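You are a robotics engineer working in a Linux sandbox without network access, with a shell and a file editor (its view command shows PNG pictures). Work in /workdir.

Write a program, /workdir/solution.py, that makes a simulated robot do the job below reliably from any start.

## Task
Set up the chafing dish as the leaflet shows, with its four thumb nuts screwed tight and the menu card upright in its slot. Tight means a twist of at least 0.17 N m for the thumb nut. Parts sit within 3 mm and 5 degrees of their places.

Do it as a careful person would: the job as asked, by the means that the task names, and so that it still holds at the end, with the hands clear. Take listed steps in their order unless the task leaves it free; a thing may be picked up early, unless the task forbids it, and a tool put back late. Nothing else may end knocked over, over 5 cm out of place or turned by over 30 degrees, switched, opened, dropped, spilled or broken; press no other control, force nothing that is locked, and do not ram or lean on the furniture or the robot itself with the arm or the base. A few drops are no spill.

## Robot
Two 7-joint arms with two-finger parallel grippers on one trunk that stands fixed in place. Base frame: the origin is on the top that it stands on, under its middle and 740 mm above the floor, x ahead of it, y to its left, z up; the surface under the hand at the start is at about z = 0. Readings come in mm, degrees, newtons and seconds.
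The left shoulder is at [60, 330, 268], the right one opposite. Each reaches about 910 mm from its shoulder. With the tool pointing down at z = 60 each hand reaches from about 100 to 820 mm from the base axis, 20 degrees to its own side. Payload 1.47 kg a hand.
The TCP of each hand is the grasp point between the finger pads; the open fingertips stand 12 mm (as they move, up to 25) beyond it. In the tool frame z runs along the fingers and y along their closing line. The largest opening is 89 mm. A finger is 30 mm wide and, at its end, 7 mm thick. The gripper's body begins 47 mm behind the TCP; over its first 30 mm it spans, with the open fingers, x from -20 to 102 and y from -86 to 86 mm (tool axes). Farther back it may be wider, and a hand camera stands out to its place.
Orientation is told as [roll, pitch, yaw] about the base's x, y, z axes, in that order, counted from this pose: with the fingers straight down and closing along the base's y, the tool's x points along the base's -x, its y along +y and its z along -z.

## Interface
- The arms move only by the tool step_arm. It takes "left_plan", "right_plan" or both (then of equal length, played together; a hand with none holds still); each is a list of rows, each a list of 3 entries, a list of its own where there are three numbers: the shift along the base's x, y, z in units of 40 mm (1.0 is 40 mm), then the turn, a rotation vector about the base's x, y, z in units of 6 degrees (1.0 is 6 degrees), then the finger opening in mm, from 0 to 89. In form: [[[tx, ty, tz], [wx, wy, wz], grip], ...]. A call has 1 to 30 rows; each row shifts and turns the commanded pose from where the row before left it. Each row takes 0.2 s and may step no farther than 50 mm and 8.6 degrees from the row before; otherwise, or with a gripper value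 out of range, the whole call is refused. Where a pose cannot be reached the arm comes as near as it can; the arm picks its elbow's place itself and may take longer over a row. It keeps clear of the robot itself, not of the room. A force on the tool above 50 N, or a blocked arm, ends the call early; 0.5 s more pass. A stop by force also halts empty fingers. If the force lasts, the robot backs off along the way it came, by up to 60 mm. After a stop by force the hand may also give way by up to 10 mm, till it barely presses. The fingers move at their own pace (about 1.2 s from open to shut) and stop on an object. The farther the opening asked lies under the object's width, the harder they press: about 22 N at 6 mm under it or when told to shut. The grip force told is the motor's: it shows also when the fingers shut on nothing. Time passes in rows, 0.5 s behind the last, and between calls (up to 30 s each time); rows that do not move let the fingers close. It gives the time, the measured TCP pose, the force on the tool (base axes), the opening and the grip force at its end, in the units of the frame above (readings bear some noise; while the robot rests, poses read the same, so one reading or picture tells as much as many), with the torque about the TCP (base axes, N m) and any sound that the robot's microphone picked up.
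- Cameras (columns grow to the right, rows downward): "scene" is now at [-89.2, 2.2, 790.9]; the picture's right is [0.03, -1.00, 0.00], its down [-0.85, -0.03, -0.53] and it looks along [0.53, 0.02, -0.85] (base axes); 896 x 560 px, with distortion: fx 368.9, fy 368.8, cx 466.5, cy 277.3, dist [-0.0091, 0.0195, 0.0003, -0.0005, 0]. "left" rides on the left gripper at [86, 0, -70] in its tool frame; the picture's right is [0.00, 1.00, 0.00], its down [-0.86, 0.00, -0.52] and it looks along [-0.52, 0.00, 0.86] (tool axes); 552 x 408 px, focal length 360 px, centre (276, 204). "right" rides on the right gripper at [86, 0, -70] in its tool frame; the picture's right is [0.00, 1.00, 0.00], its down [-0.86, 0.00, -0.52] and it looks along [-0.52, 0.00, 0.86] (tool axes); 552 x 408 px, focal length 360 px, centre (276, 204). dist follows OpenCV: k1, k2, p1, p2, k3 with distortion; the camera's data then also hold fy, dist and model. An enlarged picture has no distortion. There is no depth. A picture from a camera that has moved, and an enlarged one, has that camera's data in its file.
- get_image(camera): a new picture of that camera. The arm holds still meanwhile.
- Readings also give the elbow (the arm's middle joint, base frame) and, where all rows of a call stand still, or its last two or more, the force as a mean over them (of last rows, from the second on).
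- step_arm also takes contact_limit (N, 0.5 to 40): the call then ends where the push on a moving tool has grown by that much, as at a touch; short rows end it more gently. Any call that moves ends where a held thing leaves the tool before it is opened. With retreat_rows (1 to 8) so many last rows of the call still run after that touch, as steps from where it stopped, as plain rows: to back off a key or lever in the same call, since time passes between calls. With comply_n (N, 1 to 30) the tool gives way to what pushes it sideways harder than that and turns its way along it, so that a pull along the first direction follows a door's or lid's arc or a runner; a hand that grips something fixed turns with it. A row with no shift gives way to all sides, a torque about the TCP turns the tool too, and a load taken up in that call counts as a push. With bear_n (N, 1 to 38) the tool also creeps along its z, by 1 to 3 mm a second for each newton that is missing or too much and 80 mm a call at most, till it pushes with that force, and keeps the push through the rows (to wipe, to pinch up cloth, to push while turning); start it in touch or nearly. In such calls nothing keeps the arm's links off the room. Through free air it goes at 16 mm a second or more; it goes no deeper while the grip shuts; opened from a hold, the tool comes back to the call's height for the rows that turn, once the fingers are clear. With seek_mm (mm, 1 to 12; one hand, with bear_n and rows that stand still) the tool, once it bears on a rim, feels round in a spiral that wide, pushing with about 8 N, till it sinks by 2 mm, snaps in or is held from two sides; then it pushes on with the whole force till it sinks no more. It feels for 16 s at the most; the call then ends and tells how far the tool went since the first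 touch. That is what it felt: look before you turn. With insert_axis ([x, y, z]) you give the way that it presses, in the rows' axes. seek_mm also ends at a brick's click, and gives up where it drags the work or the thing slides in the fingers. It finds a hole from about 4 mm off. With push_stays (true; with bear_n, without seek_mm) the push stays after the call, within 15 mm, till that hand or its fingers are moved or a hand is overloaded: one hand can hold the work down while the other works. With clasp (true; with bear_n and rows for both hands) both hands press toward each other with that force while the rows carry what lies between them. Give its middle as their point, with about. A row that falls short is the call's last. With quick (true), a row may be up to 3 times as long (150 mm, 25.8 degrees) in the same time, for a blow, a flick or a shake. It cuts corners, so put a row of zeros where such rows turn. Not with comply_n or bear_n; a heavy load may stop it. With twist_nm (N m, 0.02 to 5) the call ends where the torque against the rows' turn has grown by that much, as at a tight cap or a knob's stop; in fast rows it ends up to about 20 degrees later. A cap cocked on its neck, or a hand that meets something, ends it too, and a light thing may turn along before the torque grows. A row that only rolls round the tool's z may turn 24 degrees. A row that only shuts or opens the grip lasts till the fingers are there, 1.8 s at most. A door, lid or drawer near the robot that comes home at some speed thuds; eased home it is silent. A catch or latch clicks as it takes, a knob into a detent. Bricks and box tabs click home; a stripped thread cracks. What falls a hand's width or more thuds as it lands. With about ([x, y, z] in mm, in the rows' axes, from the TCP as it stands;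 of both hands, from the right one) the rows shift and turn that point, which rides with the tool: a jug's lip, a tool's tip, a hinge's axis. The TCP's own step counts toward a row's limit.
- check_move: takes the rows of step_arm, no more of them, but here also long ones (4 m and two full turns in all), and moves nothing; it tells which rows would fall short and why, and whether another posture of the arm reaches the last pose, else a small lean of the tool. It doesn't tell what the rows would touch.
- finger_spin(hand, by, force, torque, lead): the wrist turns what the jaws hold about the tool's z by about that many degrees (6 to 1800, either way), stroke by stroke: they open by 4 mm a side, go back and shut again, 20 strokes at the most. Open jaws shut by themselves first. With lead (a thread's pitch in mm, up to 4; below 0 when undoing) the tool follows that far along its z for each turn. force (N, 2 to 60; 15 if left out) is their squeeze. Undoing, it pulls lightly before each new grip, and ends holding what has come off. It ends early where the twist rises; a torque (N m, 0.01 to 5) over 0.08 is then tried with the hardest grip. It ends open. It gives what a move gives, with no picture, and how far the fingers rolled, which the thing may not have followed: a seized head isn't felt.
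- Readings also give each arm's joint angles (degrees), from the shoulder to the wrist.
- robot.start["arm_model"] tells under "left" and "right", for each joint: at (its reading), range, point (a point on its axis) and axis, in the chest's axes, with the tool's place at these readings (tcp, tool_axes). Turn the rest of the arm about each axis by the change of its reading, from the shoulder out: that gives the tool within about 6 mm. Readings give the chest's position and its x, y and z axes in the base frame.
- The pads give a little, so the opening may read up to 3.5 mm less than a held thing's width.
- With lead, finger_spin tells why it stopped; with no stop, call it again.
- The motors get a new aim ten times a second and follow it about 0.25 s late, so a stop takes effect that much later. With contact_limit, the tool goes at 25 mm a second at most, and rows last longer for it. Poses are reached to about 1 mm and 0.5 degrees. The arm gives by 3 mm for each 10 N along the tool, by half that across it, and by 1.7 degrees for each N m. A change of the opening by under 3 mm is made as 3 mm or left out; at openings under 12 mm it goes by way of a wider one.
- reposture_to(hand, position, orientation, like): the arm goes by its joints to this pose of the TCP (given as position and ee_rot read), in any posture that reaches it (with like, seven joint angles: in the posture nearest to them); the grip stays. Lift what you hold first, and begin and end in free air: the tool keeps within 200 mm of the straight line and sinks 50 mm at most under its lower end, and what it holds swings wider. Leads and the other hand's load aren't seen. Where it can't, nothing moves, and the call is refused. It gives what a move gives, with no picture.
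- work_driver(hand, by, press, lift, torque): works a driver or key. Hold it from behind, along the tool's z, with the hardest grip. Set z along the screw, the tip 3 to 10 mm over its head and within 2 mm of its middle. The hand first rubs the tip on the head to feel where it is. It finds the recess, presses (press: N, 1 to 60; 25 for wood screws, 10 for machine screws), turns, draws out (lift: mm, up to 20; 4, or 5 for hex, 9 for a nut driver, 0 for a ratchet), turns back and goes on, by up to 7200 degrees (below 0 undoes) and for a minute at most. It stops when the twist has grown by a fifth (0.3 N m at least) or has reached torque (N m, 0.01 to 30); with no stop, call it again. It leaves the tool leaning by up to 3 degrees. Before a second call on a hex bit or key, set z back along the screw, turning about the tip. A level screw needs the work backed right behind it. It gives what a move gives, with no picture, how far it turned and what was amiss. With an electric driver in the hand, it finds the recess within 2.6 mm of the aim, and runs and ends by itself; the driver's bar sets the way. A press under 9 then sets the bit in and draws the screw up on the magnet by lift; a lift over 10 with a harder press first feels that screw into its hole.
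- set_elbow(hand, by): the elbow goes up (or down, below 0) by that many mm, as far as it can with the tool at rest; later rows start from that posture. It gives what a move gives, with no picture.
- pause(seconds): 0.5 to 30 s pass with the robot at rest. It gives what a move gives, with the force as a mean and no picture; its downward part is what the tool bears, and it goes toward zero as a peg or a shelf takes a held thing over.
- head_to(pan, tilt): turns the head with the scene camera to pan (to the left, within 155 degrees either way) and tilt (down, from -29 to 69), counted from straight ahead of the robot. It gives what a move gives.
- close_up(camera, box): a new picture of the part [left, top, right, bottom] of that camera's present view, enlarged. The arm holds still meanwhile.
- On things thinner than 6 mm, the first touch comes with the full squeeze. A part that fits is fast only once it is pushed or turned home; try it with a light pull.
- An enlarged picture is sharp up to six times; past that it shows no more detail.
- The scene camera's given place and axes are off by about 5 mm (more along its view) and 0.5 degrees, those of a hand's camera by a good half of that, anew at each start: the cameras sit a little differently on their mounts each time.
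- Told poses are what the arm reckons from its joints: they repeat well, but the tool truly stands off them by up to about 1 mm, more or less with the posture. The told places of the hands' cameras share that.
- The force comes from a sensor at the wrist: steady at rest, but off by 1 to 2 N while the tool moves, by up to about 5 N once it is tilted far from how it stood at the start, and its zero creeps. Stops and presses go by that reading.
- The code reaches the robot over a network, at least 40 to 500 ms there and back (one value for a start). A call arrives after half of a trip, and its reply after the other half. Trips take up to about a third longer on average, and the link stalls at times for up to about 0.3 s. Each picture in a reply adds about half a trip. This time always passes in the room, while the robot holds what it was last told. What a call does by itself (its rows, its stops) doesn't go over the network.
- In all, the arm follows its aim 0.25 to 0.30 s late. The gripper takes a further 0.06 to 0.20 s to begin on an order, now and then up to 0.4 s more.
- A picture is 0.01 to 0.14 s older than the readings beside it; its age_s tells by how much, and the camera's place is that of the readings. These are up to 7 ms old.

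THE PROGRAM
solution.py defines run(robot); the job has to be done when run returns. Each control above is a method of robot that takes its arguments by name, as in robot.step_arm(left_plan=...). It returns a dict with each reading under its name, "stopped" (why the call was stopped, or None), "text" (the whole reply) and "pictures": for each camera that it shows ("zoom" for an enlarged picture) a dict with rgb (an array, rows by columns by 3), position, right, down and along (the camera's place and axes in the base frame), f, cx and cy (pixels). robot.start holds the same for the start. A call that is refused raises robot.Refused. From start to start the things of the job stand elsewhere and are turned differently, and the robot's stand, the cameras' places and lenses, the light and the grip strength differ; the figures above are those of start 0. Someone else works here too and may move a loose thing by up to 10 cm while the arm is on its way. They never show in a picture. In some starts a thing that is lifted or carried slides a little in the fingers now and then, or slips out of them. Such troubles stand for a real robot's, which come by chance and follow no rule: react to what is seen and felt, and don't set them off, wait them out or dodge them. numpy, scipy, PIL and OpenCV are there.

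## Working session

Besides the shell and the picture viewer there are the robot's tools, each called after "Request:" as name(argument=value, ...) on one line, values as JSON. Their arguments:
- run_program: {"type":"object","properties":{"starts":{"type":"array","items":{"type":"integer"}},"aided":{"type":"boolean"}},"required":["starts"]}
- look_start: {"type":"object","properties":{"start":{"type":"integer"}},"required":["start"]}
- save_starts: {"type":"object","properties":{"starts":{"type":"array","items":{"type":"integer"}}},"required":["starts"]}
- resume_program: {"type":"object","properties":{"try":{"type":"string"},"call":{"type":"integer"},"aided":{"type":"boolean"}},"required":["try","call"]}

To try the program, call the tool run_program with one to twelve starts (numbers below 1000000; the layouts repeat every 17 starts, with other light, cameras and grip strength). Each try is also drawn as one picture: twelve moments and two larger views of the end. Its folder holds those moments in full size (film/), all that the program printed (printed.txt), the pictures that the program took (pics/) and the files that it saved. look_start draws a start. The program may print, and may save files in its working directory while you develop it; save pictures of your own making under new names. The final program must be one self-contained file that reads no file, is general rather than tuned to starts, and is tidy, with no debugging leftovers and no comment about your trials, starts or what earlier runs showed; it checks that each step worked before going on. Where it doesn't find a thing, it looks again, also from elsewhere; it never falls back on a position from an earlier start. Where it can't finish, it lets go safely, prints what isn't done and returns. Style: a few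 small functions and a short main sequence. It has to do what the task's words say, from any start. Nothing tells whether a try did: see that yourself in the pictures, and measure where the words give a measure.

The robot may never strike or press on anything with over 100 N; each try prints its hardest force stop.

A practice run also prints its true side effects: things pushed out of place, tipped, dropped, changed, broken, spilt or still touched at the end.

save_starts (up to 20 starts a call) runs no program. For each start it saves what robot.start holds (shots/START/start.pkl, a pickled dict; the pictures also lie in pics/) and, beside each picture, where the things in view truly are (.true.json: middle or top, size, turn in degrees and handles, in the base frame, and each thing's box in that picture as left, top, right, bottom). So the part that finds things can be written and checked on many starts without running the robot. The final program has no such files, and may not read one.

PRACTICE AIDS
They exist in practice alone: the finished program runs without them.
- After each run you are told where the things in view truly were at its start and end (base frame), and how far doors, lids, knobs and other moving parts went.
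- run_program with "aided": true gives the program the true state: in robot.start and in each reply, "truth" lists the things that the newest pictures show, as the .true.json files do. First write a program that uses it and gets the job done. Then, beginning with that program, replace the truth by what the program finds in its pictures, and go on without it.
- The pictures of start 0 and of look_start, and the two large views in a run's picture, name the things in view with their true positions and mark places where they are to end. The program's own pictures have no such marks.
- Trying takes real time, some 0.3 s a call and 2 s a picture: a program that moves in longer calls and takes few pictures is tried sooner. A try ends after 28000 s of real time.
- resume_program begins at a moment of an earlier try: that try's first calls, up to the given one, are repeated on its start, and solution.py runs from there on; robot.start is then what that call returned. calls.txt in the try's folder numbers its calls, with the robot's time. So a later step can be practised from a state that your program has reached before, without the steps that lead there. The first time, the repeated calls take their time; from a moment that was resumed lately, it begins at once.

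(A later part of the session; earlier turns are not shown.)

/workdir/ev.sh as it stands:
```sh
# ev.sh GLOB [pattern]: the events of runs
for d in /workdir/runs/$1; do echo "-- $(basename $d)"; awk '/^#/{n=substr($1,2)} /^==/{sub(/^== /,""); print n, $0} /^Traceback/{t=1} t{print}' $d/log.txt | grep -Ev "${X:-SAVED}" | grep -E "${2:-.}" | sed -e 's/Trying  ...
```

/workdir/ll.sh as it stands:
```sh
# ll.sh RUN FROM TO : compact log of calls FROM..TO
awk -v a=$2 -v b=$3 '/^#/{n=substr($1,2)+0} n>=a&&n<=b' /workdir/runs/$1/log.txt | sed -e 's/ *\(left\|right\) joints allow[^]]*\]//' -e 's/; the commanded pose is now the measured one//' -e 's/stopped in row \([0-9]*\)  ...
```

```bash
cd /workdir && export OMP_NUM_THREADS=1 && (python fake.py 7 frame | grep -v "^   \(can\|leg\|nut\|dish\|lid\|card\|tray\)" | cut -c1-150 > /tmp/a.txt &  python fake.py 8 pan | grep -v "^   \(can\|leg\|nut\|dish\|lid\|card\|tray\)" | cut -c1-170 > /tmp/b.txt; wait); cat /tmp/a.txt; head -32 /tmp/b.txt
```

```text
   rep right [ 28.  13. -42.  96.  23.  69. -40.] [ 617. -379.  290.] [  -7.   12. -162.] None
   rep right [ 30.  42. -40.  88.  57.  53. -79.] [ 734. -273.  131.] [   0.   24. -133.] None
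   step right [ 30.  42. -40.  88.  57.  53. -79.] [ 734. -273.  131.] 71.5
   step right [ 28.  49. -35.  88.  63.  47. -85.] [ 734. -273.   50.] 55.5
   step right [ 27.  51. -34.  88.  65.  46. -87.] [ 734. -273.   31.] 55.5
   step right [ 27.  51. -34.  88.  65.  46. -87.] [ 734. -273.   31.] 0.0
   step right [ 33.  44. -34. 100.  67.  40. -89.] [ 691. -248.   31.] 0.0
   step right [ 33.  44. -34. 100.  67.  40. -89.] [ 691. -248.   31.] 50.5
   step right [ 34.  42. -36. 100.  64.  42. -87.] [ 691. -248.   56.] 50.5
   step right [ 38.  35. -41. 100.  56.  47. -79.] [ 691. -248.  131.] 50.5
   rep right [ 23.  37. -20.  89.  41.  43. -66.] [ 732. -204.  128.] [   0.   24. -133.] None
   step right [ 23.  37. -20.  89.  41.  43. -66.] [ 732. -204.  128.] 71.5
   step right [ 21.  45. -16.  90.  47.  35. -72.] [ 732. -204.   50.] 55.5
   step right [ 20.  47. -15.  89.  48.  34. -74.] [ 732. -204.   28.] 55.5
   step right [ 20.  47. -15.  89.  48.  34. -74.] [ 732. -204.   28.] 0.0
   step right [ 21.  43. -17.  90.  46.  37. -71.] [ 732. -204.   63.] 0.0
   rep right [ 21.  40. -17.  90.  46.  40. -71.] [ 730. -194.   93.] [  -1.   26. -132.] lean2
   rep right [ 24.  35. -18.  94.   7.  36. -40.] [ 719. -237.  114.] [  14.    9. -133.] lean20
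   rep right [ 27.  31. -18.  98. -32.  32. -10.] [ 728. -257.  160.] [  35.    4. -132.] lean39
   rep right [ 30.  26. -19. 103. -70.  29.  21.] [ 737. -242.  210.] [  54.    7. -125.] lean54
   rep right [  32.   21.  -20.  107. -109.   25.   51.] [ 732. -204.  246.] [  67.   11. -110.] lean65
   rep right [ 65.  -1.   0. 134. -79.  69.  52.] [426. -14. 246.] [  67.   11. -111.] lean65
   rep right [ 65.  -4.   0. 134. -79.  72.  52.] [429. -25. 275.] [  70.   14. -113.] lean66
   rep right [ 53.  -9.   0. 136. -37.  52.  21.] [386. -46. 196.] [  29.    5. -124.] lean33
   rep right [ 40. -14.   0. 139.   5.  31.  -9.] [419. -18. 238.] [  -0.   24. -134.] lean0
   rep right [ 40. -11.   0. 139.   5.  28.  -9.] [426. -14. 221.] [  -0.   24. -134.] lean0
   step right [ 41.  -6.  -0. 142.   6.  21. -11.] [426. -14. 179.] 0.0
   step right [ 41.  -5.  -0. 143.   7.  18. -11.] [426. -14. 166.] 0.0
   step right [ 41.  -1.  -0. 144.   9.  13. -13.] [426. -14. 140.] 0.0
   step right [ 41.  -1.  -0. 144.   9.  13. -13.] [426. -14. 140.] 50.5
   step right [ 41.  -5.  -0. 143.   7.  18. -11.] [426. -14. 165.] 50.5
   step right [ 40. -12.  -0. 137.   4.  32.  -9.] [426. -14. 240.] 50.5
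   rep right [ 26. -16. -45. 105. -11.  85.   0.] [ 442. -523.  370.] [ -0.   2. 163.] None
7: 17
   frame (5, 'slide') calls33 18s ['pan frame right 94 (132.2 63.6 30.8|-0.0 24.0 90.0)', 'pan frame right 96 (132.2 65.1 31.0|-0.0 36.0 90.0)', 'pan 
   pan (28, 'slide') calls16 1s ['water pan right 18 (116.0 0.0 72.6|0.0 0.0 90.0)']
   rep right [ 19.  -1. -32. 111.  23.  62. -46.] [ 573. -377.  296.] [ -11.   20. -159.] None
   rep right [ 13.  14. -20. 117.  57.  38. -92.] [ 642. -324.  177.] [   0.   36. -136.] None
   step right [ 13.  14. -20. 117.  57.  38. -92.] [ 642. -324.  177.] 70.0
   step right [  11.   22.  -17.  118.   68.   35. -103.] [ 642. -324.  109.] 18.0
   step right [  10.   26.  -15.  117.   73.   33. -109.] [ 642. -324.   77.] 18.0
   step right [  10.   26.  -15.  117.   73.   33. -109.] [ 642. -324.   77.] 0.0
   step right [  10.   18.  -15.  127.   76.   31. -114.] [ 592. -324.   77.] 0.0
   step right [  10.   18.  -15.  127.   76.   31. -114.] [ 592. -324.   77.] 13.0
   step right [  11.   15.  -16.  128.   71.   32. -109.] [ 592. -324.  102.] 13.0
   step right [ 13.   5. -19. 128.  55.  35. -93.] [ 592. -324.  177.] 50.0
   rep right [ 13.   2. -19. 128.  55.  38. -93.] [ 589. -312.  201.] [  -1.   39. -135.] None
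   rep right [ 19.  13. -20. 106.   7.  61. -48.] [ 588. -318.  195.] [  -1.    1. -136.] None
   rep right [ 19.  16. -20. 106.   7.  58. -48.] [ 596. -321.  173.] [   0.    0. -136.] None
   step right [ 19.  16. -20. 106.   7.  58. -48.] [ 596. -321.  173.] 70.0
   step right [ 18.  22. -19. 111.   9.  49. -49.] [ 596. -321.  105.] 18.0
   step right [ 18.  25. -18. 112.  11.  44. -50.] [ 596. -321.   73.] 18.0
   step right [ 18.  25. -18. 112.  11.  44. -50.] [ 596. -321.   73.] 0.0
   step right [ 18.  22. -19. 111.   9.  49. -49.] [ 596. -321.  108.] 0.0
   step right [ 18.  22. -19. 111.   9.  49. -49.] [ 596. -321.  108.] 0.0
   step right [ 20.  13. -21.  97.   5.  71. -46.] [ 596. -321.  257.] 0.0
   rep right [ 36.   0.   0. 112.   0.  68. -14.] [446. -49. 257.] [   0.    0. -130.] lean0
   step right [ 36.   2.   0. 117.   0.  61. -14.] [446. -49. 215.] 0.0
   step right [ 36.   3.   0. 118.   0.  59. -14.] [446. -49. 202.] 0.0
   step right [ 36.   6.   0. 122.   0.  51. -14.] [446. -49. 154.] 0.0
   step right [ 36.   6.   0. 122.   0.  51. -14.] [446. -49. 154.] 13.0
   step right [ 36.   4.   0. 120.   0.  55. -14.] [446. -49. 179.] 13.0
   step right [ 36.   1.   0. 112.   0.  67. -14.] [446. -49. 254.] 50.0
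   rep right [ 26. -16. -45. 105. -11.  85.   0.] [ 442. -523.  370.] [ -0.   2. 163.] None
8: 17
   frame (7, 'slide') calls24 2s ['pan frame right 65 (132.2 3.6 28.5|-0.0 24.0 90.0)']
   pan (27, 'slide') calls28 10s ['water pan right 48 (116.0 5.6 76.7|-0.0 36.0 90.0)', 'water pan right 49 (116.0 -3.9 76.5|0.0 -24.0 90.0)', 'water pan right 50 (116.0 
```

Request:
run_program(starts=[18,74,75,71], aided=true)

```text
start 18: the program ran to its end; ended at 1128 s after 742 calls; force stops 0; side effects: none; picture: runs/027_start18/film.png
truly, at the start (base frame, mm): burner tray middle [567.0, 108.0, 17.0], turned 88.0 degrees; square leg middle [734.0, -37.0, 66.0], turned 95.0 degrees; square leg middle [730.0, 13.0, 66.0], turned 95.0 degrees; square leg middle [726.0, 63.0, 66.0], turned 95.0 degrees; square leg middle [722.0, 113.0, 66.0], turned 95.0 degrees; fuel can middle [759.0, 442.0, 21.0], turned 99.0 degrees; fuel can middle [720.0, 532.0, 21.0], turned 84.0 degrees; pan frame middle [691.0, -251.0, 6.0], turned 90.0 degrees; water pan middle [480.0, -203.0, 35.0], turned 89.0 degrees; food dish middle [474.0, 360.0, 32.0], turned -167.0 degrees; dish lid middle [606.0, 357.0, 16.0], turned -180.0 degrees; food dish middle [416.0, 528.0, 32.0], turned -175.0 degrees; dish lid middle [587.0, 540.0, 16.0], turned -169.0 degrees; menu card middle [714.0, 207.0, 33.0], turned 95.0 degrees; thumb nut middle [762.0, 309.0, 10.0], turned 80.0 degrees; thumb nut middle [687.0, 419.0, 10.0], turned 79.0 degrees
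truly, at the end (base frame, mm): burner tray middle [532.0, 111.0, 17.0], turned 89.0 degrees; square leg middle [464.0, 249.0, 73.0], turned 89.0 degrees; square leg middle [459.0, -25.0, 73.0], turned 89.0 degrees; square leg middle [579.0, -27.0, 73.0], turned 89.0 degrees; square leg middle [583.0, 247.0, 73.0], turned 89.0 degrees; fuel can middle [521.0, 57.0, 33.0], turned 99.0 degrees; fuel can middle [523.0, 166.0, 33.0], turned 84.0 degrees; pan frame middle [522.0, 112.0, 118.0], turned 89.0 degrees; water pan middle [522.0, 112.0, 116.0], turned 89.0 degrees; food dish middle [523.0, 163.0, 117.0], turned 89.0 degrees; dish lid middle [524.0, 165.0, 157.0], turned 89.0 degrees; food dish middle [522.0, 60.0, 117.0], turned 89.0 degrees; dish lid middle [522.0, 58.0, 157.0], turned -91.0 degrees; menu card middle [623.0, 108.0, 40.0], turned 89.0 degrees; thumb nut middle [762.0, 309.0, 10.0], turned 80.0 degrees; thumb nut middle [687.0, 419.0, 10.0], turned 79.0 degrees

start 74: the program ran to its end; ended at 807 s after 600 calls; force stops 0; side effects: none; picture: runs/027_start74/film.png
truly, at the start (base frame, mm): burner tray middle [539.0, -94.0, 17.0], turned 133.0 degrees; square leg middle [750.0, -101.0, 66.0], turned 126.0 degrees; square leg middle [720.0, -60.0, 66.0], turned 126.0 degrees; square leg middle [691.0, -20.0, 66.0], turned 126.0 degrees; square leg middle [661.0, 20.0, 66.0], turned 126.0 degrees; fuel can middle [421.0, 266.0, 21.0], turned 160.0 degrees; fuel can middle [350.0, 326.0, 21.0], turned 116.0 degrees; pan frame middle [870.0, -260.0, 6.0], turned 133.0 degrees; water pan middle [695.0, -374.0, 35.0], turned 136.0 degrees; food dish middle [291.0, 8.0, 32.0], turned -141.0 degrees; dish lid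 middle [384.0, 120.0, 16.0], turned -141.0 degrees; food dish middle [122.0, 78.0, 32.0], turned -135.0 degrees; dish lid middle [224.0, 260.0, 16.0], turned -156.0 degrees; menu card middle [605.0, 97.0, 33.0], turned 126.0 degrees; thumb nut middle [547.0, 185.0, 10.0], turned 153.0 degrees; thumb nut middle [511.0, 230.0, 10.0], turned 117.0 degrees
truly, at the end (base frame, mm): burner tray middle [516.0, -112.0, 17.0], turned 134.0 degrees; square leg middle [369.0, -63.0, 73.0], turned 44.0 degrees; square leg middle [455.0, 21.0, 73.0], turned 44.0 degrees; square leg middle [647.0, -175.0, 73.0], turned 134.0 degrees; square leg middle [561.0, -259.0, 73.0], turned 134.0 degrees; fuel can middle [547.0, -159.0, 33.0], turned 159.0 degrees; fuel can middle [470.0, -81.0, 33.0], turned 115.0 degrees; pan frame middle [509.0, -119.0, 118.0], turned 134.0 degrees; water pan middle [510.0, -118.0, 116.0], turned 135.0 degrees; food dish middle [546.0, -156.0, 117.0], turned 135.0 degrees; dish lid middle [548.0, -156.0, 157.0], turned 135.0 degrees; food dish middle [471.0, -81.0, 117.0], turned -46.0 degrees; dish lid middle [472.0, -80.0, 157.0], turned 134.0 degrees; menu card middle [582.0, -48.0, 40.0], turned 134.0 degrees; thumb nut middle [547.0, 185.0, 10.0], turned 153.0 degrees; thumb nut middle [511.0, 230.0, 10.0], turned 117.0 degrees

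start 75: the program ran to its end; ended at 699 s after 482 calls; force stops 0; side effects: none; picture: runs/027_start75/film.png
truly, at the start (base frame, mm): burner tray middle [531.0, -95.0, 17.0], turned 136.0 degrees; square leg middle [772.0, -41.0, 66.0], turned 135.0 degrees; square leg middle [737.0, -5.0, 66.0], turned 135.0 degrees; square leg middle [702.0, 30.0, 66.0], turned 135.0 degrees; square leg middle [667.0, 66.0, 66.0], turned 135.0 degrees; fuel can middle [403.0, 254.0, 21.0], turned 138.0 degrees; fuel can middle [341.0, 304.0, 21.0], turned 129.0 degrees; pan frame middle [874.0, -317.0, 6.0], turned 137.0 degrees; water pan middle [697.0, -437.0, 35.0], turned 133.0 degrees; food dish middle [284.0, 10.0, 32.0], turned -138.0 degrees; dish lid middle [392.0, 113.0, 16.0], turned -133.0 degrees; food dish middle [114.0, 79.0, 32.0], turned -138.0 degrees; dish lid middle [231.0, 222.0, 16.0], turned -144.0 degrees; menu card middle [600.0, 133.0, 33.0], turned 135.0 degrees; thumb nut middle [538.0, 104.0, 10.0], turned 156.0 degrees; thumb nut middle [536.0, 198.0, 10.0], turned 154.0 degrees
truly, at the end (base frame, mm): burner tray middle [531.0, -95.0, 17.0], turned 136.0 degrees; square leg middle [383.0, -52.0, 73.0], turned 46.0 degrees; square leg middle [664.0, -154.0, 73.0], turned 137.0 degrees; square leg middle [581.0, -241.0, 73.0], turned 136.0 degrees; square leg middle [466.0, 35.0, 73.0], turned 136.0 degrees; fuel can middle [564.0, -141.0, 33.0], turned 139.0 degrees; fuel can middle [484.0, -66.0, 33.0], turned 131.0 degrees; pan frame middle [525.0, -104.0, 118.0], turned 137.0 degrees; water pan middle [525.0, -103.0, 116.0], turned 137.0 degrees; food dish middle [563.0, -137.0, 117.0], turned 137.0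 degrees; dish lid middle [486.0, -65.0, 157.0], turned 137.0 degrees; food dish middle [486.0, -66.0, 117.0], turned -44.0 degrees; dish lid middle [564.0, -139.0, 157.0], turned 137.0 degrees; menu card middle [594.0, -29.0, 40.0], turned 136.0 degrees; thumb nut middle [538.0, 104.0, 10.0], turned 156.0 degrees; thumb nut middle [536.0, 198.0, 10.0], turned 154.0 degrees

start 71: the program ran to its end; ended at 732 s after 552 calls; force stops 0; side effects: none; picture: runs/027_start71/film.png
truly, at the start (base frame, mm): burner tray middle [524.0, -118.0, 17.0], turned 132.0 degrees; square leg middle [739.0, -83.0, 66.0], turned 141.0 degrees; square leg middle [701.0, -52.0, 66.0], turned 141.0 degrees; square leg middle [662.0, -20.0, 66.0], turned 141.0 degrees; square leg middle [623.0, 11.0, 66.0], turned 141.0 degrees; fuel can middle [443.0, 268.0, 21.0], turned 149.0 degrees; fuel can middle [330.0, 352.0, 21.0], turned 117.0 degrees; pan frame middle [858.0, -268.0, 6.0], turned 139.0 degrees; water pan middle [692.0, -432.0, 35.0], turned 134.0 degrees; food dish middle [269.0, -11.0, 32.0], turned -120.0 degrees; dish lid middle [375.0, 93.0, 16.0], turned -138.0 degrees; food dish middle [144.0, 151.0, 32.0], turned -154.0 degrees; dish lid middle [272.0, 240.0, 16.0], turned -137.0 degrees; menu card middle [549.0, 71.0, 33.0], turned 141.0 degrees; thumb nut middle [551.0, 193.0, 10.0], turned 144.0 degrees; thumb nut middle [511.0, 217.0, 10.0], turned 124.0 degrees
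truly, at the end (base frame, mm): burner tray middle [524.0, -118.0, 17.0], turned 132.0 degrees; square leg middle [379.0, -64.0, 73.0], turned -138.0 degrees; square leg middle [652.0, -187.0, 73.0], turned 132.0 degrees; square leg middle [563.0, -268.0, 73.0], turned 132.0 degrees; square leg middle [468.0, 16.0, 73.0], turned 132.0 degrees; fuel can middle [552.0, -166.0, 33.0], turned 146.0 degrees; pan frame middle [517.0, -125.0, 118.0], turned 132.0 degrees; water pan middle [518.0, -125.0, 116.0], turned 133.0 degrees; food dish middle [554.0, -165.0, 117.0], turned -47.0 degrees; dish lid middle [554.0, -165.0, 157.0], turned 133.0 degrees; food dish middle [482.0, -88.0, 117.0], turned -48.0 degrees; dish lid middle [482.0, -87.0, 157.0], turned 133.0 degrees; menu card middle [591.0, -57.0, 45.0], turned 132.0 degrees; thumb nut middle [551.0, 193.0, 10.0], turned 144.0 degrees; thumb nut middle [511.0, 217.0, 10.0], turned 124.0 degrees; thumb nut middle [498.0, 161.0, 10.0], turned 144.0 degrees
```

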